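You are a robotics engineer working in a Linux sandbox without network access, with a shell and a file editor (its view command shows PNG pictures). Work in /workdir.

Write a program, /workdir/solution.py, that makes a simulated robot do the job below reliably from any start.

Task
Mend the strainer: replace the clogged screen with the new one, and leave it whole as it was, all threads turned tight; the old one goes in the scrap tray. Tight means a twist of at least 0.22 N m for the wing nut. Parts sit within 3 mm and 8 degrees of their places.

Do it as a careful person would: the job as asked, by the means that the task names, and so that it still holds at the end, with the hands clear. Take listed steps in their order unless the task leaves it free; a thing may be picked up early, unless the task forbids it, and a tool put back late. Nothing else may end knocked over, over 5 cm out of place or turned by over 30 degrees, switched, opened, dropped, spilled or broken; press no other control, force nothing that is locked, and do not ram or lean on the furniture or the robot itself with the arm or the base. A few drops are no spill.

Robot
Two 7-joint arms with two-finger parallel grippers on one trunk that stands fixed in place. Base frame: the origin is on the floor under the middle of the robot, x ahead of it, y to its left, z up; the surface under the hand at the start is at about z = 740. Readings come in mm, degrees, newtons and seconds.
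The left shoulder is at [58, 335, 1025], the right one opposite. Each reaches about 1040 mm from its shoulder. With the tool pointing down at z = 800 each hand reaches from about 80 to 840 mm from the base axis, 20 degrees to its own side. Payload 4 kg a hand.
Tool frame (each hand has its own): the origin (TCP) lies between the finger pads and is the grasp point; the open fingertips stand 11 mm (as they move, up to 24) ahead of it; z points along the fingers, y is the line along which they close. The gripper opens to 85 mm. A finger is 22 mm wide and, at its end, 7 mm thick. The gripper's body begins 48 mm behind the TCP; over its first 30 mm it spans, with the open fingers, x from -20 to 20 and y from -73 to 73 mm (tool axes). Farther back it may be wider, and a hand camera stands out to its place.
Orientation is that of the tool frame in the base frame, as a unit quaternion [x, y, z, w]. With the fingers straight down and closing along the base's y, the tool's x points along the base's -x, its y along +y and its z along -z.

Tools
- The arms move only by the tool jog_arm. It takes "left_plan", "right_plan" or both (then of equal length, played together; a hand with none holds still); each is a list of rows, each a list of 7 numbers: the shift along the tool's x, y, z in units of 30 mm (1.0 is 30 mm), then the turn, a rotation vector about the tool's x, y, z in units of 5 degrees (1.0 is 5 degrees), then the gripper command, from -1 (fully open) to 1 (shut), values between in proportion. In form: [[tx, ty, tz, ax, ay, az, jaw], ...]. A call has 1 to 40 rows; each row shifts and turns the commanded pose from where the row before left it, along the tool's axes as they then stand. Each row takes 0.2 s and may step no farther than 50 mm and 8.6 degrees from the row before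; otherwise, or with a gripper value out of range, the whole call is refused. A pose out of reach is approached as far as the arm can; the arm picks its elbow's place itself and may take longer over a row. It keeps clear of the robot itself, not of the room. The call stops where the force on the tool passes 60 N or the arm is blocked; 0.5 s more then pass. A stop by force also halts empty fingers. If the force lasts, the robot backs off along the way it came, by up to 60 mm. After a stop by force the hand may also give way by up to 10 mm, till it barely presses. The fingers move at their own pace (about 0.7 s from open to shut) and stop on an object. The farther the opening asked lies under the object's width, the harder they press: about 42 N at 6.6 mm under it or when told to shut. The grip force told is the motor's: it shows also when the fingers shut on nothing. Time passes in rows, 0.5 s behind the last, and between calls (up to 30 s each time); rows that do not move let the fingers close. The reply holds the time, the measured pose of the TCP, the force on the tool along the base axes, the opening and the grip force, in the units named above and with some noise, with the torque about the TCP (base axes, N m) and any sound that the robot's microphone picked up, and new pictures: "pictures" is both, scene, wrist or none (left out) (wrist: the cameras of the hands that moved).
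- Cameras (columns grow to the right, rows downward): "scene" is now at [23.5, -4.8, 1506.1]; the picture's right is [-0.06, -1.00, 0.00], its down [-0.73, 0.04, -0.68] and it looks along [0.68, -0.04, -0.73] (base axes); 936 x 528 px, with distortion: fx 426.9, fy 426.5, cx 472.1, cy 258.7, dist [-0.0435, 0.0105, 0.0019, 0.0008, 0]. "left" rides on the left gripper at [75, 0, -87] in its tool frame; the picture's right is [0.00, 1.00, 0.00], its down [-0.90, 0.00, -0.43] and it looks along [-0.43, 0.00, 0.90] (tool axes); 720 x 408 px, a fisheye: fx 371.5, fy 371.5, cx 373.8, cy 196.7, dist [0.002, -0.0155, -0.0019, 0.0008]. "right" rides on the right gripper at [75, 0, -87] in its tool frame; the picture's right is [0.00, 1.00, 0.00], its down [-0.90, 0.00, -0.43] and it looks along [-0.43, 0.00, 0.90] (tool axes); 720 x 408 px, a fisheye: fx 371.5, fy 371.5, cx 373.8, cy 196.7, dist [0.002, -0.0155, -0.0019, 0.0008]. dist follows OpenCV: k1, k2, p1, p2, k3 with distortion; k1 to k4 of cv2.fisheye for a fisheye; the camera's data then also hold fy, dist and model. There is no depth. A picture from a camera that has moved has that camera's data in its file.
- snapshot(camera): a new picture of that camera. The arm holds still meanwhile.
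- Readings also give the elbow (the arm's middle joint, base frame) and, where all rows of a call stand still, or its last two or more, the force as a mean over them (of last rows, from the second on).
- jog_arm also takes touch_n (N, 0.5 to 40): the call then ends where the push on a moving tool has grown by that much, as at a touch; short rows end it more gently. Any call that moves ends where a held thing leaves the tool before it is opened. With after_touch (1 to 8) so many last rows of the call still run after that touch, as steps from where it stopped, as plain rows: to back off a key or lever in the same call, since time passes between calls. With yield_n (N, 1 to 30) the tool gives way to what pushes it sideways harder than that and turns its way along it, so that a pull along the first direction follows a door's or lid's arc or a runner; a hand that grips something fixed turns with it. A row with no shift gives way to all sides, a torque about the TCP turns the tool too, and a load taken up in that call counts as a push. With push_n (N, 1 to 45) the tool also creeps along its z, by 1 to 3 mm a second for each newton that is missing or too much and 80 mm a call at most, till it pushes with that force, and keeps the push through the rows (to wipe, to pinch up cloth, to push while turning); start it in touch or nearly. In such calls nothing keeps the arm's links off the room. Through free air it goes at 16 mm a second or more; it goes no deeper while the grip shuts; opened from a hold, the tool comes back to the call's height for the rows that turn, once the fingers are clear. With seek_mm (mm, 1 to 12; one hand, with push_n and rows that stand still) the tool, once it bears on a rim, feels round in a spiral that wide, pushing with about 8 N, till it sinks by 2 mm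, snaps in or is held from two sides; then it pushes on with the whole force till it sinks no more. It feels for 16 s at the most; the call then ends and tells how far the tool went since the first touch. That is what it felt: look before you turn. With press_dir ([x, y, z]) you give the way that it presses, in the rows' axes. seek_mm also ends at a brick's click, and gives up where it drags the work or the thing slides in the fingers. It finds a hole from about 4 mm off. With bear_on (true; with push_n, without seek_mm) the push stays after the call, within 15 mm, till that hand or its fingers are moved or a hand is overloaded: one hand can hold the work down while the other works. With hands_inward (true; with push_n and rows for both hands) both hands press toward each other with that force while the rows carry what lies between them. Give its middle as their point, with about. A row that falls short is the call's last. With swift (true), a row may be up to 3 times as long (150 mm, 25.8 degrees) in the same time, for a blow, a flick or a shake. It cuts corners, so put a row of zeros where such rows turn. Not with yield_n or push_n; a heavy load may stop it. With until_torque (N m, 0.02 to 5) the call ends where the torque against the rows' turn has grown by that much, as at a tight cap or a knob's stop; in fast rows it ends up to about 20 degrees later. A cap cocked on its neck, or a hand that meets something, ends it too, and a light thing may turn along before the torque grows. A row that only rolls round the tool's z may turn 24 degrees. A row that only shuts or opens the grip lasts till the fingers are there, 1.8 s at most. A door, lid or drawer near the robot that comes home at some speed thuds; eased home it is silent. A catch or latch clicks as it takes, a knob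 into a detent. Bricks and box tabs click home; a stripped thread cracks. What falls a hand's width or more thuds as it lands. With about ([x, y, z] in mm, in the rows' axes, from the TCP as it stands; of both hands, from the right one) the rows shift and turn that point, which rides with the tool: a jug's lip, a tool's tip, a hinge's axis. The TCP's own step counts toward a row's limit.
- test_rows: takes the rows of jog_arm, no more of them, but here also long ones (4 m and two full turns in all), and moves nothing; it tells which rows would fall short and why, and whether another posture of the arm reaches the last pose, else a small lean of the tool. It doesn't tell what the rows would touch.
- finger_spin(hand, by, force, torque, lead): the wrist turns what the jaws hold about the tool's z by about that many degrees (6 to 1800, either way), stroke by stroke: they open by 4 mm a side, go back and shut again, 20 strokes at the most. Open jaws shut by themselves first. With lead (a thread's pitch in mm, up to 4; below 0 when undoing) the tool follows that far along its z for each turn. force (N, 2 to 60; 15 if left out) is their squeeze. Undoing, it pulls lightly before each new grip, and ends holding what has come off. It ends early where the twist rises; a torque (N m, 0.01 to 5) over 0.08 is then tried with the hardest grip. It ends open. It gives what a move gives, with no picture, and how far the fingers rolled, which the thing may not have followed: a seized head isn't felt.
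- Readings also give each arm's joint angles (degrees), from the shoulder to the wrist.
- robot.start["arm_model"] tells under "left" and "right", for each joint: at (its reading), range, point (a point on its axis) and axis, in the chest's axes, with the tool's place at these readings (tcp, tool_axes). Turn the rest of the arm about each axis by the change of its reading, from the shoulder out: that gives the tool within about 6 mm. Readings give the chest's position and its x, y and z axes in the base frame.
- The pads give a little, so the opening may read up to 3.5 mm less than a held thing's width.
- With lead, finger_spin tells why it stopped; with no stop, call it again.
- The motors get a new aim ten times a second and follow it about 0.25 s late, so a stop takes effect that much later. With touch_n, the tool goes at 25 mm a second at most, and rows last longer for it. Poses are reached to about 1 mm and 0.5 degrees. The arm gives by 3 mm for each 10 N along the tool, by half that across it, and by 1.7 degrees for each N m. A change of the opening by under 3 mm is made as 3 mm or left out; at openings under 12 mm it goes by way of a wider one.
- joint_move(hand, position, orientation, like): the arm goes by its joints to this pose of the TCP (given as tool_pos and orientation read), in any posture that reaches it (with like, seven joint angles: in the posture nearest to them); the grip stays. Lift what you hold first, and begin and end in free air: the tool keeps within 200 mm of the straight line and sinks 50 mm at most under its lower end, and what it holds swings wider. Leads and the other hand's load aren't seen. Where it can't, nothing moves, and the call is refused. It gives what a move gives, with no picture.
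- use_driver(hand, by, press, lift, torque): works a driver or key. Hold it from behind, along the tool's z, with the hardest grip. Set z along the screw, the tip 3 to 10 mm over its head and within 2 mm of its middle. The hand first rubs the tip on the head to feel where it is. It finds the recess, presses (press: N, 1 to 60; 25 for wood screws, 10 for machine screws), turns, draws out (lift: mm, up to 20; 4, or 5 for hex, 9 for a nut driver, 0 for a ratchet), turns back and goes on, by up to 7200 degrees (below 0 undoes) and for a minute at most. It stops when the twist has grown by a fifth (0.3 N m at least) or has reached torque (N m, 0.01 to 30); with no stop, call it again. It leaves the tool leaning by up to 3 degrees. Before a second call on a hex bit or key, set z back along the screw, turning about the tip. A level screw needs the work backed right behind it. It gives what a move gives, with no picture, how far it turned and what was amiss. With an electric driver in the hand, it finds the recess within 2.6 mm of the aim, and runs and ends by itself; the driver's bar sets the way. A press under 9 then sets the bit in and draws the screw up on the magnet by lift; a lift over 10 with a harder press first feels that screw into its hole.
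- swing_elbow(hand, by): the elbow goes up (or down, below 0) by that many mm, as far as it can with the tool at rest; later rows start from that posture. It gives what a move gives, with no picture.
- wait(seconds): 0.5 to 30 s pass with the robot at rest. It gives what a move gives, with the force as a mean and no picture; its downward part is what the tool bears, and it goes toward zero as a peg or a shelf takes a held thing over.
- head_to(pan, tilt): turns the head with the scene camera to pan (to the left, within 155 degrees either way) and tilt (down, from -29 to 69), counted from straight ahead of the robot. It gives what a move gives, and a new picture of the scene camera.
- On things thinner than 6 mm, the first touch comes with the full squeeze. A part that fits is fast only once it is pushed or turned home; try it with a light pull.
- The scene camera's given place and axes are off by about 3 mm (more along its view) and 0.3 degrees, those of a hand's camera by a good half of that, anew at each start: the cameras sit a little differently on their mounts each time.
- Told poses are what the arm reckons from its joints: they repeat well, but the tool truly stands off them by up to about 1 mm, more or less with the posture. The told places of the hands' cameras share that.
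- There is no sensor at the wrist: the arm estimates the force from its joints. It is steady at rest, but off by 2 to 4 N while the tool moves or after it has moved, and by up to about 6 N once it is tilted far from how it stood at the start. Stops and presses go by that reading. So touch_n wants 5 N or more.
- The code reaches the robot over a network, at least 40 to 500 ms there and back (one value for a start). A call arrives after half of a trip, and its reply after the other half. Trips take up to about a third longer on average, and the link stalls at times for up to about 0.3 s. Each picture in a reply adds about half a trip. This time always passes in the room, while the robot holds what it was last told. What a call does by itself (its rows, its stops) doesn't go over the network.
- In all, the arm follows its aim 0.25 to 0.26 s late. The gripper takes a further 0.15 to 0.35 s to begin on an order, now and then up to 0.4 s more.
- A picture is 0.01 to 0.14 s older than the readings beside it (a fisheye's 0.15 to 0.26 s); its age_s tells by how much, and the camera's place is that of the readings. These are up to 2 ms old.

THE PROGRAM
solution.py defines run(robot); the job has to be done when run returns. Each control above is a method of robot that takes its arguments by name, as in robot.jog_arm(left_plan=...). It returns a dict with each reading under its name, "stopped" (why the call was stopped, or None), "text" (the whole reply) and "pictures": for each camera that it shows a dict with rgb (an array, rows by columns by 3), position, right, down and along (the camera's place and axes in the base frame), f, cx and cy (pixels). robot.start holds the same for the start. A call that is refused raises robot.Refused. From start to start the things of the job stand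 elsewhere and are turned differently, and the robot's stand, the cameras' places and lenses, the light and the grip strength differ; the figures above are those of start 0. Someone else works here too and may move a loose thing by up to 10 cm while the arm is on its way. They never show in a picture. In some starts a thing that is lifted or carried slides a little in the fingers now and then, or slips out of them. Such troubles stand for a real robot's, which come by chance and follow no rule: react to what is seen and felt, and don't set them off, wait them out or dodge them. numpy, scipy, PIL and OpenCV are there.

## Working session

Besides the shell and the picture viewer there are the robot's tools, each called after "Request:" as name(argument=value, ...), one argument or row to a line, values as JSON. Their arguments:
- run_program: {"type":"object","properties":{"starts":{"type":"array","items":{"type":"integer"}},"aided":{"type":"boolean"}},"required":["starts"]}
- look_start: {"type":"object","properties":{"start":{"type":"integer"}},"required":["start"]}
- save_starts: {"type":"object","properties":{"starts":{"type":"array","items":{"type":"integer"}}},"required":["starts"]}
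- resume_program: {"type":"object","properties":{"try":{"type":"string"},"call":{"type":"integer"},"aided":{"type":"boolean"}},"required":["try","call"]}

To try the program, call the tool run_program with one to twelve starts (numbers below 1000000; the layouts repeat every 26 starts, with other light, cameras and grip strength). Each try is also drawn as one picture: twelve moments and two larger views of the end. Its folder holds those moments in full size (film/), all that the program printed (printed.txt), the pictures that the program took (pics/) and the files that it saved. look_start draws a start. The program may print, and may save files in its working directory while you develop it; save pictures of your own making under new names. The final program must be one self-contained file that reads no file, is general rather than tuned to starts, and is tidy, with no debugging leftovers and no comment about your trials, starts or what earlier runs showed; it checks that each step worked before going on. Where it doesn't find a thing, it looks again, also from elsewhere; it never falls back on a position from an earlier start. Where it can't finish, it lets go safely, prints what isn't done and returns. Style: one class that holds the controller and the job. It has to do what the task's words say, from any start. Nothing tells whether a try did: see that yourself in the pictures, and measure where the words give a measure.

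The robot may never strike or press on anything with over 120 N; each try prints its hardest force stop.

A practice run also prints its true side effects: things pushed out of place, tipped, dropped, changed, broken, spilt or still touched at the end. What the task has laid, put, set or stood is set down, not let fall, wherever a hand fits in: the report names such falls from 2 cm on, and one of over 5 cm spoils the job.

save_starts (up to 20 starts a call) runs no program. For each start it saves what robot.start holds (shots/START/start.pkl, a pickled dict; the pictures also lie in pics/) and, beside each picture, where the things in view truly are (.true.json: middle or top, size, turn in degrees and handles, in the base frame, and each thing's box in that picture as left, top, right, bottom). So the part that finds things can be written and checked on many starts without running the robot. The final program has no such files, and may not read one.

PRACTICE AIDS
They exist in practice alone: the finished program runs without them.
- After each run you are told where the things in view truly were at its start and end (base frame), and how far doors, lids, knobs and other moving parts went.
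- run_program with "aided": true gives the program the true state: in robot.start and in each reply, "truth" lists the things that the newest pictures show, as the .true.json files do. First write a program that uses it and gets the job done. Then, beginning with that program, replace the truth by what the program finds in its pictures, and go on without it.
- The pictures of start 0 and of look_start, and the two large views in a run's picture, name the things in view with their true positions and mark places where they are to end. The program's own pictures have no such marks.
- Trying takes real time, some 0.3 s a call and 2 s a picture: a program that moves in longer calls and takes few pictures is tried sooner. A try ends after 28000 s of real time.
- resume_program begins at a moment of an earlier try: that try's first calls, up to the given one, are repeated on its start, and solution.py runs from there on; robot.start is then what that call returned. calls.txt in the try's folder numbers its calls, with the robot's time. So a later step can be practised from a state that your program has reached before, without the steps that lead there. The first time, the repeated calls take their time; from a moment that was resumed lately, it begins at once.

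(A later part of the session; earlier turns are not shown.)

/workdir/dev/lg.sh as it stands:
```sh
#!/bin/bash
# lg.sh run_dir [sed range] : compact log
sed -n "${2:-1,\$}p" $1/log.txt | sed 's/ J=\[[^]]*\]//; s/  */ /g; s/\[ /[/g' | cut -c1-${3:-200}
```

```bash
cd /workdir; ls runs | tail -1; dev/lg.sh runs/020_start18 26,150 190
```

```text
020_start18
== 768.6 choose_grip new screen
 -> ['right', (0, 0), np.float64(-45.0), np.float64(-44.96722627243366)]
 #416 769.9 pick<g r1 [734.3 -327.1 843.8 -104.8 -10. 0. ] d=[0.1 -0.1 -0.7 0. ] F=[-1.3, -0.9, 1.0] Tz=-0.02 w=60.0 g=0.0 
 #417 774.2 travel<pick r18 [602.5 -7.7 932.8 -45. 0. -0.1] d=[-0.2 -0.1 0.8 -0. ] F=[-0.7, -2.0, 2.2] Tz=0.1 w=60.0 g=0.0 
FIT sight<pick pic4 new screen 0.76 foot=[598.8 -5.7 740. ] d=[-3.9 1.9 0. ] hd=0.0 tilt=[0. 0.] T=[600.0, -6.0, 783.0] z[740.0, 827.0] yaw -61.0 tilt 0
 #419 775.6 settle<pick r2 [599. -5.6 931.9 -45. 0. -0.1] d=[0.2 0.1 -0.1 -0. ] F=[1.5, -1.1, 1.3] Tz=0.18 w=60.0 g=0.0 
 #420 781.5 settle<pick r26 [599.5 -5.6 809.4 -45. 0. -0.1] d=[0.7 0.1 -1.3 -0. ] F=[1.1, -2.1, 2.5] Tz=0.1 w=60.0 g=0.0 
 #421 782.7 settle<pick r2 [598.7 -5.5 810.9 -45. 0. -0.1] d=[-0.1 0.2 0.2 -0. ] F=[0.5, -2.6, 2.0] Tz=0.01 w=60.0 g=0.0 
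FIT sight<pick pic5 new screen 0.75 foot=[599.3 -5.5 740. ] d=[0.5 0.2 0. ] hd=0.0 tilt=[0. 0.] T=[600.0, -6.0, 783.0] z[740.0, 827.0] yaw -61.0 tilt 0
 #423 784.7 pick<g r2 [598.7 -5.4 810.9 -45. 0. -0.1] d=[-0.1 0.3 0.2 -0. ] F=[0.9, -2.2, 2.1] Tz=-0.01 w=38.7 g=21.6 
 #424 786.4 lift<pick r5 [599.2 -5.9 832. -45. 0.1 0. ] d=[0.4 -0.2 -0.7 -0. ] F=[-0.7, -1.7, 0.8] Tz=0.1 w=38.7 g=22.1 
== 786.4 put
 #425 789.1 travel<put r10 [679.3 -60.3 931.9 -45. 0.1 -0.1] d=[-0. 0.4 -0.1 -0.1] F=[0.0, -1.4, -1.0] Tz=0.11 w=38.7 g=21.8 
FIT measure_held<put pic6 new screen 0.70 foot=[679.7 -60.8 861. ] d=[-0.3 -0.3 -0. ] hd=0.0 tilt=[-0.1 0. ] T=[680.0, -61.0, 905.0] z[861.0, 948.0] yaw -61.0 tilt 0
 #427 792.3 settle<<genexpr> r11 [679.5 -59.9 885.5 -45. 0.1 0. ] d=[-0.2 0.4 0.6 -0. ] F=[-2.1, -2.0, 0.7] Tz=0.16 w=38.7 g=21.2 
 #428 795.7 lower<put r15 [679.1 -59.8 862.8 -45. 0. -0.1] d=[-0.6 0.5 5.9 -0. ] F=[0.0, -0.1, 3.9] Tz=0.1 w=38.7 g=21.1 
 #429 797.0 put<g r1 [679.1 -59.8 862.8 -45. 0. -0.1] d=[0. 0. 0. 0.] F=[0.1, -0.3, 3.3] Tz=0.1 w=60.0 g=0.1 
 #430 798.5 put<g r4 [679.5 -59.7 893. -45. 0. -0.1] d=[0.4 0.1 0.2 0. ] F=[0.9, -3.1, 1.2] Tz=0.04 w=60.0 g=0.0 
FIT sight<put pic7 new screen 0.76 foot=[679.6 -60.2 792. ] d=[0.3 -0. 0. ] hd=-0.0 tilt=[0. 0.] T=[680.0, -61.0, 835.0] z[792.0, 879.0] yaw -61.0 tilt 0
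== 798.5 move ring
== 798.5 pick ring
== 798.5 choose_grip ring
 -> ['right', (0, 0), np.float64(-44.7163641335502), np.float64(-44.96722627243366)]
 #432 800.3 pick<g r1 [679.7 -59.9 892.7 -45. 0. -0.1] d=[0.6 -0.1 -0.1 0. ] F=[0.9, -3.2, 1.2] Tz=0.04 w=56.0 g=0.0 
 #433 803.4 travel<pick r12 [528.2 -258.5 885.8 -45. 0. -0.1] d=[-0.6 0.3 0. -0.3] F=[-0.5, -2.2, 2.8] Tz=0.06 w=56.0 g=0.0 
FIT sight<pick pic8 ring 0.80 foot=[528.4 -259.2 740. ] d=[-0.4 -0.5 0. ] hd=90.3 tilt=[0. 0.] T=[530.0, -259.0, 744.0] z[740.0, 749.0] yaw -90.0 tilt 0
 #435 804.9 settle<pick r2 [528.3 -258.5 886. -45. 0. -0.1] d=[-0.1 0.7 0.2 -0.3] F=[-0.5, -2.1, 2.7] Tz=0.06 w=56.0 g=0.2 
 #436 806.0 settle<pick r2 [528.4 -259.2 886. -45. 0. -0.1] d=[0. 0. 0.2 -0.3] F=[-0.5, -2.0, 1.6] Tz=0.09 w=56.0 g=0.1 
 #437 811.9 settle<pick r26 [527.8 -259.2 765.7 -45. 0. -0.1] d=[-0.6 0. 1. -0.3] F=[-0.3, -1.1, 3.0] Tz=0.14 w=56.0 g=0.0 
 #438 813.0 settle<pick r2 [528. -259.2 765. -45. 0. -0.1] d=[-0.4 0. 0.3 -0.3] F=[0.0, -1.5, 2.1] Tz=0.05 w=56.0 g=0.0 
FIT sight<pick pic9 ring 0.75 foot=[529.1 -258.8 740. ] d=[0.7 0.4 0. ] hd=90.3 tilt=[0. 0.] T=[530.0, -259.0, 744.0] z[740.0, 749.0] yaw -90.0 tilt 0
 #440 814.4 settle<pick r2 [529.2 -258.3 765.1 -45. 0. -0.1] d=[0.1 0.5 0.4 -0.3] F=[-0.6, -1.0, 2.2] Tz=0.08 w=56.0 g=0.1 
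 #441 815.9 pick<g r2 [529.2 -258.3 765.1 -45. 0. -0.1] d=[0.1 0.5 0.4 -0.3] F=[-0.6, -1.2, 2.0] Tz=0.09 w=37.6 g=1.3 
 #442 817.4 lift<pick r4 [528.7 -258.9 780.8 -45. 0.1 0. ] d=[-0.4 -0.1 0.1 -0.3] F=[-1.0, -0.7, 2.6] Tz=0.0 w=37.6 g=1.7 
== 817.4 put
 #443 821.8 travel<put r18 [679.5 -59.2 928.4 -44.9 -0. 0. ] d=[-0.6 1. 0.3 0. ] F=[0.1, -1.5, 1.1] Tz=0.1 w=37.6 g=1.8 
FIT measure_held<put pic10 ring 0.66 foot=[679.5 -59.5 902.6] d=[0.1 0.1 -0.7] hd=90.4 tilt=[-0. -0.1] T=[681.0, -60.0, 908.0] z[903.0, 912.0] yaw -90.0 tilt 0
FIT sight<refined pic10 new screen 0.49 foot=[678.9 -60.2 792. ] d=[-0.6 -0. 0. ] hd=-0.0 tilt=[0. 0.] T=[680.0, -61.0, 835.0] z[792.0, 879.0] yaw -61.0 tilt 0
 #445 823.2 settle<put r2 [678.7 -59.4 928.5 -45. -0. 0. ] d=[-0.3 0.5 0.4 -0.1] F=[-0.4, -2.3, 2.0] Tz=0.07 w=37.6 g=1.3 
 #446 824.9 settle<<genexpr> r5 [678.3 -59.1 909.4 -44.4 0. -0.1] d=[-0.7 0.8 0.6 0.5] F=[1.0, -2.0, 1.3] Tz=0.22 w=37.6 g=1.5 
 #447 826.0 settle<<genexpr> r2 [679.4 -59.2 909.3 -44.4 0. -0.1] d=[0.4 0.7 0.5 0.5] F=[0.2, -1.3, 0.9] Tz=0.09 w=37.6 g=0.9 
 #448 827.1 settle<<genexpr> r2 [679.3 -60.3 909.6 -44.4 0. -0.1] d=[0.3 -0.4 0.8 0.5] F=[-0.6, -1.1, 2.3] Tz=0.1 w=37.6 g=1.3 
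 #449 829.8 lower<put r10 [678.7 -59.5 893. -44.4 0. -0.1] d=[-0.3 0.4 0.7 0.5] F=[-0.3, -0.4, 1.5] Tz=0.24 w=37.6 g=1.4 
 #450 831.1 put<g r1 [678.7 -59.5 893.1 -44.4 0. -0.1] d=[-0.3 0.4 0.8 0.5] F=[-0.4, -0.4, 1.5] Tz=0.24 w=56.3 g=0.0 
 #451 832.6 put<g r4 [679.1 -60. 923.5 -44.4 0. -0.1] d=[0.1 -0.1 1.2 0.5] F=[-1.2, -1.2, 1.0] Tz=0.05 w=56.3 g=0.1 
FIT sight<put pic11 ring 0.79 foot=[678.7 -60.2 867. ] d=[0. -0.3 0. ] hd=90.9 tilt=[0. 0.] T=[680.0, -60.0, 871.0] z[867.0, 876.0] yaw -89.0 tilt 0
== 832.6 move housing
== 832.6 pick housing
== 832.6 choose_grip housing
 -> ['right', (-20, 0), np.float64(-90.12867613237796), np.float64(-89.96722627243366)]
 #453 834.5 pick<g r1 [679.1 -60.2 923.3 -44.4 0. -0.1] d=[0.1 -0.3 1. 0.5] F=[-1.2, -1.3, 0.9] Tz=0.04 w=85.1 g=0.2 
 #454 837.6 travel<pick r12 [388.9 -20.4 962.7 -90.3 -20.2 -0.1] d=[-0. 1.4 0.7 -0.2] F=[-1.1, -1.0, 2.0] Tz=-0.01 w=85.1 g=0.1 
FIT sight<pick pic12 housing 0.66 foot=[389.1 -21.2 740. ] d=[0.2 0.5 0. ] hd=89.9 tilt=[0. 0.] T=[389.0, -22.0, 795.0] z[740.0, 850.0] yaw -90.0 tilt 0
 #456 839.3 settle<pick r2 [389.3 -20. 962.8 -90.3 -20.1 0. ] d=[0.2 1.3 0.8 -0.3] F=[-1.0, -0.8, 2.5] Tz=0.09 w=85.1 g=0.1 
 #457 840.4 settle<pick r2 [389.3 -20. 962.9 -90.3 -20.1 0. ] d=[0.2 1.3 0.9 -0.3] F=[-1.0, -0.8, 2.6] Tz=0.09 w=85.1 g=0.0 
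 #458 841.5 settle<pick r2 [389.3 -21. 962.8 -90.3 -20.1 0. ] d=[0.2 0.3 0.8 -0.3] F=[-1.3, -0.7, 1.7] Tz=-0.01 w=85.1 g=0.0 
 #459 847.4 settle<pick r26 [388.8 -20.2 837.6 -90.3 -20.1 0. ] d=[-0.3 1.1 -0.6 -0.3] F=[0.0, 0.1, 2.4] Tz=0.04 w=85.1 g=0.1 
 #460 848.5 settle<pick r2 [389. -21.5 838. -90.3 -20.1 0. ] d=[-0.1 -0.2 -0.2 -0.3] F=[0.0, -0.4, 2.2] Tz=0.07 w=85.1 g=0.0 
FIT sight<pick pic13 housing 0.44 foot=[389.1 -21.8 740. ] d=[-0. -0.6 0. ] hd=89.9 tilt=[0. 0.] T=[389.0, -22.0, 795.0] z[740.0, 850.0] yaw -90.0 tilt 0
 #462 851.1 pick<g r2 [389.1 -21.4 837.9 -90.3 -20.2 -0.1] d=[0. -0.1 -0.3 -0.3] F=[-0.8, -0.8, 3.3] Tz=0.07 w=53.6 g=21.3 
 #463 855.6 lift<pick r19 [389.6 -20.8 931. -90.2 -20.1 0. ] d=[0.5 0.5 -1.2 -0.2] F=[0.2, -0.4, -3.4] Tz=-0.1 w=53.6 g=22.3 
== 855.6 put
 #464 859.7 travel<put r17 [679.8 -60.6 1002.3 -90.3 -20.1 -0.1] d=[-0.1 -0.7 -1.6 -0.4] F=[-0.9, -0.7, -5.2] Tz=-0.13 w=53.6 g=21.2 
FIT measure_held<put pic14 housing 0.43 foot=[679.6 -61.1 903.9] d=[-0.1 0. -0.5] hd=89.9 tilt=[0.1 0.1] T=[680.0, -61.0, 960.0] z[905.0, 1015.0] yaw -90.0 tilt 0
 #466 861.2 settle<put r2 [679.8 -60.4 1002.8 -90.3 -20.1 0. ] d=[-0.2 -0.1 -1.1 -0.1] F=[-0.6, -0.5, -4.9] Tz=-0.12 w=53.6 g=22.1 
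 #467 862.3 settle<put r2 [680. -60.6 1003.3 -90.3 -20.1 0. ] d=[-0. -0.3 -0.6 -0.1] F=[-1.0, -1.7, -4.2] Tz=-0.08 w=53.6 g=21.3 
 #468 864.0 settle<<genexpr> r5 [680.1 -60.4 983. -90.3 -20.1 -0.1] d=[0.1 -0.1 -1.4 -0.1] F=[-0.6, -0.3, -4.4] Tz=-0.1 w=53.6 g=21.6 
 #469 865.1 settle<<genexpr> r2 [679.4 -60.9 984.3 -90.3 -20.1 0. ] d=[-0.6 -0.6 -0.1 -0.1] F=[-1.2, -0.5, -2.4] Tz=-0.15 w=53.6 g=22.2 
 #470 866.3 settle<<genexpr> r2 [680.2 -60.6 984.6 -90.3 -20.1 0. ] d=[0.2 -0.3 0.2 -0.1] F=[-0.1, -0.5, -3.5] Tz=0.0 w=53.6 g=22.0 
 #471 869.2 settle<<genexpr> r11 [680.6 -60.6 938.3 -90.3 -20.2 -0.1] d=[0.6 -0.3 -0.1 -0.1] F=[-1.0, -0.3, -4.2] Tz=-0.03 w=53.6 g=22.2 
 #472 870.3 settle<<genexpr> r2 [680.5 -60.4 938.6 -90.3 -20.2 -0.1] d=[0.5 -0.1 0.2 -0.1] F=[-1.0, -0.4, -4.3] Tz=-0.03 w=53.6 g=21.6 
 #473 876.6 lower<put r28 [679.8 -59.9 889.7 -90.3 -20.2 -0.1] d=[-0.2 0.4 5.3 -0.1] F=[-2.2, -1.6, -0.6] Tz=-0.03 w=53.6 g=21.5 
 #474 877.9 put<g r1 [679.9 -59.9 889.9 -90.3 -20.2 -0.1] d=[0.1 0. 0.2 0. ] F=[-1.3, -1.6, 1.6] Tz=0.03 w=85.1 g=0.1 
 #475 879.4 put<g r4 [680.2 -59.4 920. -90.3 -20.2 -0.1] d=[0.4 0.5 0.3 0. ] F=[-0.3, -0.9, 0.8] Tz=-0.02 w=85.1 g=0.1 
FIT sight<put pic15 housing 0.53 foot=[679.7 -60.1 792. ] d=[-0. 0.2 0. ] hd=89.9 tilt=[0. 0.] T=[680.0, -61.0, 847.0] z[792.0, 903.0] yaw -90.0 tilt 0
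== 879.4 move left nut
== 879.4 pick left nut
== 879.4 choose_grip left nut
 #477 883.9 travel<park r17 [300.1 -431. 1079.3 -90. -0.2 0. ] d=[0.1 -1. -0.7 0.3] F=[0.7, -0.7, 2.2] Tz=0.0 w=85.1 g=0.1 
 -> ['left', array([-1.9, -2. ]), np.float64(104.88252963458439), np.float64(105.0)]
 #478 884.9 pick<g l1 [299.9 430. 1080.2 104.2 -0.1 0.2] d=[-0.1 0. 0.2 -0.4] F=[1.2, -2.0, -1.0] Tz=0.1 w=53.6 g=0.1 
 #479 888.3 travel<pick l13 [529.4 96.2 886. 104.5 -1.8 -2. ] d=[-0.2 0. 0. -0.3] F=[1.8, 0.0, -1.8] Tz=0.09 w=53.6 g=0.0 
FIT sight<pick pic16 nut 0.72 foot=[530.5 96.9 740. ] d=[0.1 1.1 0. ] hd=-91.6 tilt=[0. 0.] T=[531.0, 97.0, 752.0] z[740.0, 764.0] yaw -91.0 tilt 0
 #481 889.8 settle<pick l2 [529.2 97.5 886.1 103.5 -1.8 -2. ] d=[-0.5 0.2 0.1 0.1] F=[0.7, -2.6, -1.6] Tz=0.05 w=53.6 g=0.1 
 #482 895.5 settle<pick l25 [528.7 98. 765.5 103.5 -1.8 -2. ] d=[-1. 0.7 -0.9 0.1] F=[0.6, -2.0, -1.6] Tz=0.0 w=53.6 g=0.0 
 #483 896.6 settle<pick l2 [529.2 98. 765.6 103.5 -1.8 -2. ] d=[-0.5 0.7 -0.8 0.1] F=[1.3, -0.2, -1.7] Tz=0.05 w=53.6 g=0.0 
 #484 897.7 settle<pick l2 [529.3 97.8 765.9 103.5 -1.8 -2. ] d=[-0.4 0.5 -0.5 0.1] F=[1.5, -0.3, -1.7] Tz=0.05 w=53.6 g=0.2 
 #485 898.8 settle<pick l2 [530.5 96.8 765.9 103.5 -1.8 -2. ] d=[0.8 -0.5 -0.5 0.1] F=[1.3, -1.5, -1.9] Tz=0.05 w=53.6 g=0.0 
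FIT sight<pick pic17 nut 0.62 foot=[530.5 95.9 740. ] d=[-0. -1. 0.] hd=-90.5 tilt=[0. 0.] T=[531.0, 97.0, 752.0] z[740.0, 764.0] yaw -91.0 tilt 0
 #487 900.2 settle<pick l2 [530.4 96.3 765.7 104.5 -1.8 -2. ] d=[0.7 -0. -0.7 0.1] F=[-0.6, -1.5, -0.8] Tz=0.27 w=53.6 g=0.0 
 #488 901.4 settle<pick l2 [529.2 96.3 765.9 104.5 -1.8 -2. ] d=[-0.5 -0. -0.5 -0. ] F=[1.4, -1.4, -2.5] Tz=0.27 w=53.6 g=0.0 
 #489 903.3 pick<g l2 [529.3 96.3 766. 104.5 -1.8 -2. ] d=[-0.4 -0. -0.4 -0. ] F=[1.2, -1.4, -2.4] Tz=0.28 w=18.4 g=21.7 
 #490 904.8 lift<pick l4 [529.1 95.7 781.7 104.5 -1.8 -2. ] d=[-0.6 -0.6 -0.7 -0. ] F=[0.8, -1.7, -2.2] Tz=0.2 w=18.4 g=21.4 
== 904.8 put
 #491 909.0 travel<put l17 [678.7 0.8 959.9 105. -1.8 -2.2] d=[0.1 0. -0.1 -0. ] F=[1.1, -1.3, -2.2] Tz=0.13 w=18.4 g=21.8 
FIT measure_held<put pic18 nut 0.53 foot=[679. 0.2 933.4] d=[-1. -0.3 -0.5] hd=-89.6 tilt=[-0.2 -0.1] T=[680.0, 1.0, 947.0] z[934.0, 959.0] yaw -90.0 tilt 2
 #493 910.4 settle<put l2 [679.5 1.3 960.3 105. -1.8 -2.2] d=[-0.1 0.3 0.3 -0. ] F=[1.5, -1.4, -1.6] Tz=0.19 w=18.4 g=21.8 
 #494 911.7 settle<<genexpr> l3 [679.4 1.1 953.6 105. -1.9 -2.3] d=[-0.2 0.1 1.1 -0. ] F=[0.8, -0.5, -1.3] Tz=0.12 w=18.4 g=21.4 
 #495 912.9 settle<<genexpr> l2 [679.2 1.2 952.2 105. -1.8 -2.2] d=[-0.4 0.2 -0.3 -0. ] F=[0.8, 0.1, -1.6] Tz=0.18 w=18.4 g=21.6 
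 #496 916.1 lower<put l12 [679. 1.6 936. 105. -1.9 -2.2] d=[-0.6 0.6 5.5 -0. ] F=[2.7, -2.0, -2.7] Tz=0.01 w=18.4 g=21.7 
 #497 917.6 put<g l1 [679. 1.6 936.1 105. -1.9 -2.2] d=[0. 0. 0.1 0. ] F=[2.4, -1.7, -2.4] Tz=0.01 w=54.1 g=0.0 
 #498 919.1 put<g l4 [678.3 1.3 965.5 105. -1.9 -2.3] d=[-0.7 -0.3 -0.5 0. ] F=[2.1, -1.7, -0.3] Tz=-0.05 w=54.1 g=0.0 
FIT sight<put pic19 nut 0.68 foot=[679.9 0.9 910. ] d=[0.6 -0. 0. ] hd=-90.4 tilt=[0. 0.] T=[680.0, 2.0, 922.0] z[910.0, 934.0] yaw -90.0 tilt 0
== 919.1 tighten left nut
 #500 920.3 tighten<g l1 [678.3 1.5 965.3 105. -1.9 -2.2] d=[-0.7 -0.1 -0.7 0. ] F=[2.2, -1.8, -0.5] Tz=-0.05 w=54.1 g=0.1 
 #501 922.3 travel<tighten l5 [680.2 1.7 960.7 75. -0.7 -2.6] d=[1.1 0.4 0.7 0. ] F=[1.1, -1.6, -2.0] Tz=0.1 w=54.1 g=0.1 
 #502 924.2 settle<tighten l6 [680.1 1.4 937.1 75. -0.7 -2.6] d=[1. 0.1 0.7 0. ] F=[-0.2, -1.1, -0.5] Tz=0.09 w=53.6 g=0.0 
 #503 925.3 settle<tighten l2 [680.1 1.4 937.1 75. -0.7 -2.6] d=[1. 0.1 0.7 0. ] F=[-0.3, -1.0, -0.6] Tz=0.09 w=53.6 g=0.0 
 #504 926.4 settle<tighten l2 [678.7 1.4 937.7 75. -0.7 -2.6] d=[-0.4 0.1 1.3 0. ] F=[2.0, -0.3, -0.9] Tz=-0.01 w=54.1 g=0.1 
 #505 927.5 settle<tighten l2 [678.9 1.5 936.3 75. -0.7 -2.6] d=[-0.2 0.2 -0.1 0. ] F=[1.5, -1.0, -0.1] Tz=-0.01 w=53.6 g=0.1 
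FIT read_nut<tighten pic20 nut 0.65 foot=[679.8 0.3 910.6] d=[0. 0. 0.6] hd=-91.6 tilt=[0. 0.] T=[680.0, 2.0, 922.0] z[910.0, 934.0] yaw -90.0 tilt 0
 #507 931.8 tighten<g l8 [678.6 1.9 935.9 253.5 0.4 2.7] d=[-0.5 0.6 -0.5 0.1] F=[0.3, -1.7, -1.9] Tz=0.06 w=53.6 g=0.1 
 #508 932.9 settle<tighten l2 [678.6 0.8 937. 253.3 0.7 2.8] d=[-0.4 0. 0. -0.1] F=[1.5, -2.9, 0.5] Tz=-0.01 w=53.6 g=0.0 
 #509 935.2 tighten<g l3 [678.6 0.8 937. 245.4 0. 2.8] d=[-0.4 0. 1.2 0. ] F=[1.1, -0.3, 1.1] Tz=0.12 w=18.9 g=21.4 
 #510 938.8 tighten<g l8 [679.2 2.9 935.9 74.8 -0.5 -2.7] d=[0.2 2.1 0.1 -0.2] F=[1.9, 1.1, 0.9] Tz=-0.11 w=18.9 g=21.8 
 #511 940.5 tighten<g l2 [678.2 1. 935.9 75.2 -0.6 -2.9] d=[-0.8 0.2 0.1 0.2] F=[0.8, -1.1, 0.6] Tz=0.11 w=54.1 g=0.0 
FIT read_nut<tighten pic21 nut 0.66 foot=[679.8 0.3 909.6] d=[0. 0. -1.] hd=-90.1 tilt=[0. 0.] T=[680.0, 2.0, 921.0] z[909.0, 933.0] yaw 91.0 tilt 0
 #513 944.5 tighten<g l8 [678.5 1.3 936. 255. 0.6 2.9] d=[-0.5 0.5 0.2 0.2] F=[1.4, -1.0, -2.1] Tz=-0.09 w=54.1 g=0.0 
 #514 945.6 settle<tighten l2 [678.4 1.2 935.4 254.9 0.5 2.8] d=[-0.6 0.4 -0.5 0. ] F=[1.0, -1.3, -1.8] Tz=-0.12 w=54.1 g=0.1 
 #515 946.8 settle<tighten l2 [678.5 1.2 935.5 254.9 0.5 2.8] d=[-0.5 0.4 -0.4 0. ] F=[0.9, -1.3, -1.9] Tz=-0.13 w=54.1 g=0.1 
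 #516 947.9 settle<tighten l2 [678.6 0. 935.4 254.9 0.5 2.8] d=[-0.4 -0.8 -0.5 0. ] F=[1.7, -1.6, -1.8] Tz=-0.09 w=54.1 g=0.1 
 #517 949.0 settle<tighten l2 [679.6 1.4 935.3 254.9 0.5 2.8] d=[0.6 0.6 -0.6 0. ] F=[0.5, -2.3, -1.3] Tz=-0.08 w=54.1 g=0.1 
 #518 951.1 tighten<g l3 [678.9 1.5 936. 246.7 0.3 2.7] d=[-0.1 0.7 1.3 -0.1] F=[-1.7, 1.6, 2.1] Tz=0.01 w=18.4 g=21.8 
 #519 954.7 tighten<g l8 [679. 2.3 934.9 75. -0.4 -2.6] d=[0. 1.5 0.2 0. ] F=[1.6, 1.3, -1.2] Tz=0.13 w=18.4 g=22.0 
 #520 956.4 tighten<g l2 [679.1 1.1 934.8 75. -0.9 -2.8] d=[0.1 0.3 0.1 0. ] F=[0.4, -1.2, -2.3] Tz=-0.03 w=54.1 g=0.1 
```

```bash
cd /workdir; grep -E '^==|^FIT read|tighten<g [lr]([4-9]|[0-9][0-9]) .* w=1|asked' runs/020_start18/log.txt | sed 's/ J=\[[^]]*\]//; s/  */ /g; s/\[ /[/g; s/FIT read_nut<tighten//; s/tilt=\[[^]]*\]//' | cut -c1-260 | tail -n +19 | awk 'NR>18' | tail -50; tail -5 runs/020_start18/log.txt | cut -c1-200
```

```text
 #554 1028.5 tighten<g l8 [679.3 3. 930.7 74.6 -0.5 -2.6] d=[0.3 2.2 -0.2 -0.4] F=[-0.3, 1.1, 1.9] Tz=0.29 w=18.9 g=21.8 
 pic28 nut 0.67 foot=[679.8 0.3 905.1] d=[0. 0. -0.6] hd=-90.4  T=[680.0, 2.0, 917.0] z[905.0, 929.0] yaw -90.0 tilt 0
 #560 1040.7 tighten<g l8 [679. 2.7 929.8 74.9 -0.4 -2.7] d=[0. 1.9 -0.4 -0.1] F=[1.0, 2.6, 1.3] Tz=0.05 w=18.9 g=21.8 
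 pic29 nut 0.65 foot=[679.8 0.3 904.6] d=[0. 0. -0.5] hd=-90.4  T=[680.0, 2.0, 916.0] z[904.0, 928.0] yaw 90.0 tilt 0
 #566 1053.1 tighten<g l8 [678.8 2.4 929.7 75. -0.5 -2.7] d=[-0.2 1.6 -0.1 0. ] F=[1.8, 2.3, 1.3] Tz=0.02 w=18.9 g=22.3 
 pic30 nut 0.68 foot=[679.8 0.3 904.1] d=[0. 0. -0.5] hd=-90.3  T=[680.0, 2.0, 916.0] z[904.0, 928.0] yaw -89.0 tilt 0
 #572 1067.0 tighten<g l22 [679.4 2.6 928.8 74.9 -0.6 -2.4] d=[0.4 1.8 -0.5 -0.1] F=[0.6, 1.0, 1.2] Tz=0.26 w=18.9 g=21.5 
 pic31 nut 0.67 foot=[679.8 0.3 903.7] d=[0. 0. -0.5] hd=-90.1  T=[680.0, 2.0, 915.0] z[903.0, 927.0] yaw 91.0 tilt 0
 #578 1081.2 tighten<g l22 [679.1 3.1 929.2 75. -0.5 -2.7] d=[0.1 2.3 -0.9 0. ] F=[2.6, 1.2, -1.0] Tz=0.15 w=18.9 g=22.2 
 pic32 nut 0.65 foot=[679.8 0.3 902.7] d=[0. 0. -1.] hd=-89.3  T=[680.0, 2.0, 914.0] z[902.0, 926.0] yaw -89.0 tilt 0
 #584 1092.0 tighten<g l22 [678.6 1.3 929.2 226.7 -0.7 2.2] d=[-0.4 0.5 0.1 151.7] F=[2.9, -1.7, -1.1] Tz=0.09 w=19.2 g=21.8 ['stopped in row 5 (left hand): the torque grew by the amount asked; the commanded pose is now the measured one']
 pic33 nut 0.67 foot=[679.8 0.3 902.6] d=[0. 0. -0.1] hd=-107.8  T=[680.0, 2.0, 914.0] z[902.0, 926.0] yaw -108.0 tilt 0
== 1096.2 move right nut
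== 1096.2 pick right nut
== 1096.2 choose_grip right nut
== 1121.3 put
== 1135.9 tighten right nut
 pic38 nut 0.65 foot=[680.3 -123.1 909.7] d=[0. 0. -0.3] hd=-91.3  T=[680.0, -122.0, 922.0] z[910.0, 934.0] yaw -91.0 tilt 0
 #614 1150.2 tighten<g r8 [679.7 -121.3 936. -284.5 0. -0.2] d=[-0.4 1.4 0.8 0.5] F=[-0.2, 1.4, 2.5] Tz=0.01 w=18.4 g=21.9 
 pic39 nut 0.63 foot=[680.3 -123.1 909.1] d=[0. 0. -0.6] hd=-89.7  T=[680.0, -122.0, 921.0] z[909.0, 933.0] yaw 91.0 tilt 0
 #619 1160.8 tighten<g r8 [679.9 -121.4 934.5 -284.7 0. -0.2] d=[-0.2 1.3 0.5 0.3] F=[0.0, 2.3, 1.2] Tz=0.04 w=18.4 g=21.8 
 pic40 nut 0.61 foot=[680.3 -123.1 908.4] d=[0. 0. -0.7] hd=-89.6  T=[680.0, -122.0, 921.0] z[909.0, 933.0] yaw -89.0 tilt 0
 #628 1176.8 tighten<g r8 [680.2 -120.6 934.1 -284.3 0.3 0. ] d=[-0.1 2.5 0.5 0.7] F=[-2.7, 2.0, 3.7] Tz=0.02 w=18.4 g=21.7 
 pic41 nut 0.63 foot=[680.3 -123.1 907.7] d=[0. 0. -0.8] hd=-89.5  T=[680.0, -122.0, 920.0] z[908.0, 932.0] yaw 91.0 tilt 0
 #633 1187.8 tighten<g r8 [680. -121. 933. -284.5 0.1 -0.2] d=[-0.3 2.1 0.6 0.5] F=[-1.5, 1.4, 1.7] Tz=0.13 w=18.4 g=22.4 
 pic42 nut 0.64 foot=[680.3 -123.1 907.2] d=[0. 0. -0.5] hd=-89.5  T=[680.0, -122.0, 919.0] z[907.0, 931.0] yaw -89.0 tilt 0
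 #642 1203.0 tighten<g r8 [680.1 -120.7 932.8 -284.7 0.2 -0.1] d=[-0.2 2.4 0.5 0.3] F=[-0.2, 2.1, 1.0] Tz=0.18 w=18.4 g=22.1 
 pic43 nut 0.62 foot=[680.3 -123.1 906.4] d=[0. 0. -0.8] hd=-89.7  T=[680.0, -122.0, 919.0] z[907.0, 931.0] yaw 91.0 tilt 0
 #649 1215.9 tighten<g r8 [680.1 -121.2 931.5 -284.7 -0. -0.3] d=[-0.2 1.9 -0.1 0.3] F=[-0.4, 2.2, 1.7] Tz=0.17 w=18.4 g=21.7 
 pic44 nut 0.66 foot=[680.3 -123.1 906.1] d=[0. 0. -0.3] hd=-89.7  T=[680.0, -122.0, 918.0] z[906.0, 930.0] yaw -89.0 tilt 0
 #654 1226.9 tighten<g r8 [680. -121.3 931.4 -284.5 0.2 -0.1] d=[-0.3 1.8 1. 0.5] F=[-2.5, 2.4, 1.2] Tz=0.16 w=18.4 g=22.5 
 pic45 nut 0.62 foot=[680.3 -123.1 905. ] d=[0. 0. -1.1] hd=-89.4  T=[680.0, -122.0, 918.0] z[906.0, 930.0] yaw 91.0 tilt 0
 #660 1238.8 tighten<g r8 [680. -121.2 930.9 -284.8 0.3 -0.1] d=[-0.3 1.9 0.8 0.2] F=[-1.8, 1.7, 0.8] Tz=0.1 w=18.4 g=21.7 
 pic46 nut 0.62 foot=[680.3 -123.1 904.8] d=[0. 0. -0.1] hd=-89.9  T=[680.0, -122.0, 917.0] z[905.0, 929.0] yaw -89.0 tilt 0
 #666 1250.5 tighten<g r8 [679.8 -120.9 930.5 -284.5 0.3 -0.1] d=[-0.5 2.2 0.5 0.5] F=[-1.2, 1.6, 1.4] Tz=0.11 w=18.4 g=22.1 
 pic47 nut 0.60 foot=[680.3 -123.1 903.8] d=[0. 0. -1.] hd=-89.9  T=[680.0, -122.0, 916.0] z[904.0, 928.0] yaw 91.0 tilt 0
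 #671 1262.9 tighten<g r22 [680.2 -121.3 929.3 -284.5 0.1 0.1] d=[-0.1 1.8 -0.7 0.5] F=[1.2, 3.1, 1.0] Tz=0.11 w=18.4 g=21.7 
 pic48 nut 0.66 foot=[680.3 -123.1 903.4] d=[0. 0. -0.5] hd=-89.4  T=[680.0, -122.0, 916.0] z[904.0, 928.0] yaw -88.0 tilt 0
 #676 1275.7 tighten<g r22 [680.1 -121. 929.3 -284.5 0.2 0.1] d=[-0.2 2.1 -0.7 0.5] F=[-0.3, 2.6, 0.1] Tz=0.06 w=18.4 g=22.2 
 pic49 nut 0.66 foot=[680.3 -123.1 902.6] d=[0. 0. -0.7] hd=-89.4  T=[680.0, -122.0, 915.0] z[903.0, 927.0] yaw 92.0 tilt 0
 #681 1288.6 tighten<g r22 [680.2 -121.3 929.6 -284.8 -0. 0.2] d=[-0.1 1.8 -0.4 0.2] F=[-1.0, 0.6, 1.4] Tz=0.14 w=18.4 g=22.1 
 pic50 nut 0.62 foot=[680.3 -123.1 902.3] d=[0. 0. -0.3] hd=-89.4  T=[680.0, -122.0, 914.0] z[902.0, 926.0] yaw -89.0 tilt 0
 #687 1299.4 tighten<g r22 [680. -122. 928.3 -141.6 0. -0.3] d=[-0.3 1.1 -0.4 143.4] F=[-1.8, -0.2, 1.3] Tz=0.04 w=19.2 g=21.9 ['stopped in row 5 (right hand): the torque grew by the amount asked; the commanded pose is now the measured one']
 pic51 nut 0.60 foot=[680.3 -123.1 902.3] d=[0. 0. -0.] hd=-111.4  T=[680.0, -122.0, 914.0] z[902.0, 926.0] yaw -112.0 tilt 0
== 1302.9 tighten left nut
 pic52 nut 0.68 foot=[679.8 0.3 902.5] d=[0. 0. -0.2] hd=-107.8  T=[680.0, 2.0, 914.0] z[902.0, 926.0] yaw -108.0 tilt 0
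 #699 1325.0 tighten<g l20 [679. 1.4 929.8 218.4 -0.9 1.9] d=[0. 0.6 0.8 143.4] F=[3.3, -0.9, -0.2] Tz=0.17 w=19.2 g=21.9 ['stopped in row 3 (left hand): the torque grew by the amount asked; the commanded pose is now the measured one']
 pic53 nut 0.68 foot=[679.8 0.3 902.2] d=[0. 0. -0.2] hd=-114.1  T=[680.0, 2.0, 914.0] z[902.0, 926.0] yaw -114.0 tilt 0
  #698 1323.7 tighten<g l3 [678.7   1.2 929.7 229.7  -0.7   2.5] d=[-0.3  0.4  0.7  0.5] F=[-0.6, 1.5, 0.3] Tz=0.28 w=18.9 g=21.8 J=[34, 63, 32, 25, -28, 92, -70] 
  #699 1325.0 tighten<g l20 [679.    1.4 929.8 218.4  -0.9   1.9] d=[  0.    0.6   0.8 143.4] F=[3.3, -0.9, -0.2] Tz=0.17 w=19.2 g=21.9 J=[33, 63, 30, 22, -27, 94, -60] ['stopped in row 3 (left hand):
  #700 1329.3 tighten<g l9 [678.7   1.5 929.8  74.9  -0.5  -2.4] d=[-0.3  0.1  0.  -0.1] F=[0.8, -0.2, -0.1] Tz=0.11 w=54.4 g=0.0 J=[23, 64, -26, 22, 24, 92, 71] 
FIT read_nut<tighten pic53 nut 0.68 foot=[679.8   0.3 902.2] d=[ 0.   0.  -0.2] hd=-114.1 tilt=[0. 0.] T=[680.0, 2.0, 914.0] z[902.0, 926.0] yaw -114.0 tilt 0
  #702 1335.0 travel<park l18 [ 300.7  430.2 1081.2   75.4   -0.2   -0. ] d=[0.7 0.2 1.2 0.4] F=[1.0, -1.8, -1.0] Tz=-0.09 w=54.4 g=0.1 J=[-42, -6, -16, 105, -1, 80, 130] 
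```

View /workdir/runs/020_start18/film.png

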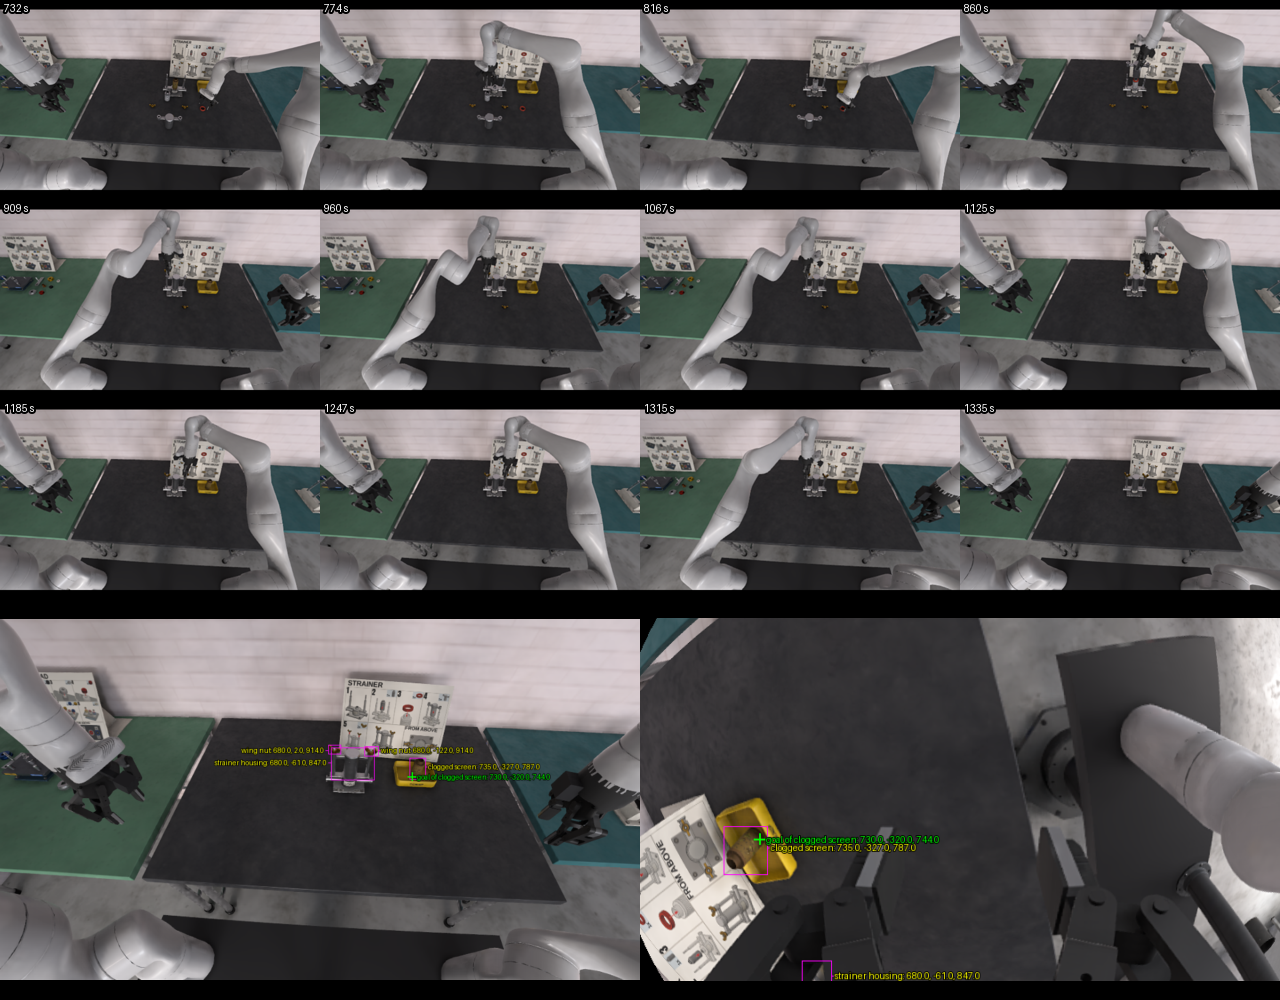

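```bash
cd /workdir; for d in runs/00[5-9]* runs/01[0-3]*; do echo $d $(wc -l < $d/printed.txt) $(grep -c -i 'torque\|Tz\|T=' $d/printed.txt); done; head -c 1500 runs/011_start2/solution.py | tail -c 200; grep -n "def run" -A28 runs/011_start2/solution.py | cut -c1-220
```

```text
runs/005_start2 87 27
runs/006_start2 185 117
runs/007_start2 47 36
runs/008_start2 85 60
runs/009_start2 130 91
runs/010_start2 56 36
runs/011_start2 52 40
runs/012_start2 64 30
runs/013_start5 59 5
take(s,r,h=None,tag=''):
        if 'left_tool_pos' in r or 'right_tool_pos' in r: s.last={**s.last,**r}
        if h:
            p,R=s.pose(h); y,l=angles(R,s.cmd[h][3])
            print(f"[{tag}] 73:def run(robot):
74-    b=B(robot); h='right'
75-    b.cmd['left'][3]=90; b.sync('left'); b.cmd['right'][3]=-45; b.sync('right')
76-    b.by(h,[-60,0,100])
77-    b.fine(h,[630,-10,960],-45,(0,0))
78-    b.fine(h,[630,-10,890]); b.snap(h)
79-    b.go(h,[630,-10,960])
80-    b.go(h,[509,27,940],w=60); b.snap(h)
81-    b.fine(h,[509,27,880]); b.snap(h)
82-    b.fine(h,[509,27,820]); b.snap(h)
83-    b.grip(h,0)
84-    b.by(h,[0,0,90]); b.snap(h,'new')
85-    b.fine(h,[632,-10,905]); b.snap(h,'new')
86-    b.by(h,[0,0,-40],step=2,touch_n=5); b.snap(h,'new')
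87-    b.grip(h,55)
88-    b.by(h,[0,0,70]); b.snap(h,'new')
89-    b.go(h,[530,-130,950])
90-    b.fine(h,[531,-129,764])
91-    b.grip(h,37)
92-    b.go(h,[530,-130,950])
93-    b.fine(h,[630,-10,915]); b.snap(h,'gasket')
94-    b.by(h,[0,0,-24],step=2,touch_n=5); b.snap(h,'gasket')
95-    b.grip(h,55)
96-    b.by(h,[0,0,70]); b.snap(h,'gasket')
97-    b.go(h,[420,-300,1000])
98-    h='left'
99-    b.go(h,[400,100,950],90,(0,-20),w=85); b.snap(h)
100-    b.fine(h,[401,97,838])
101-    b.grip(h,0)
```

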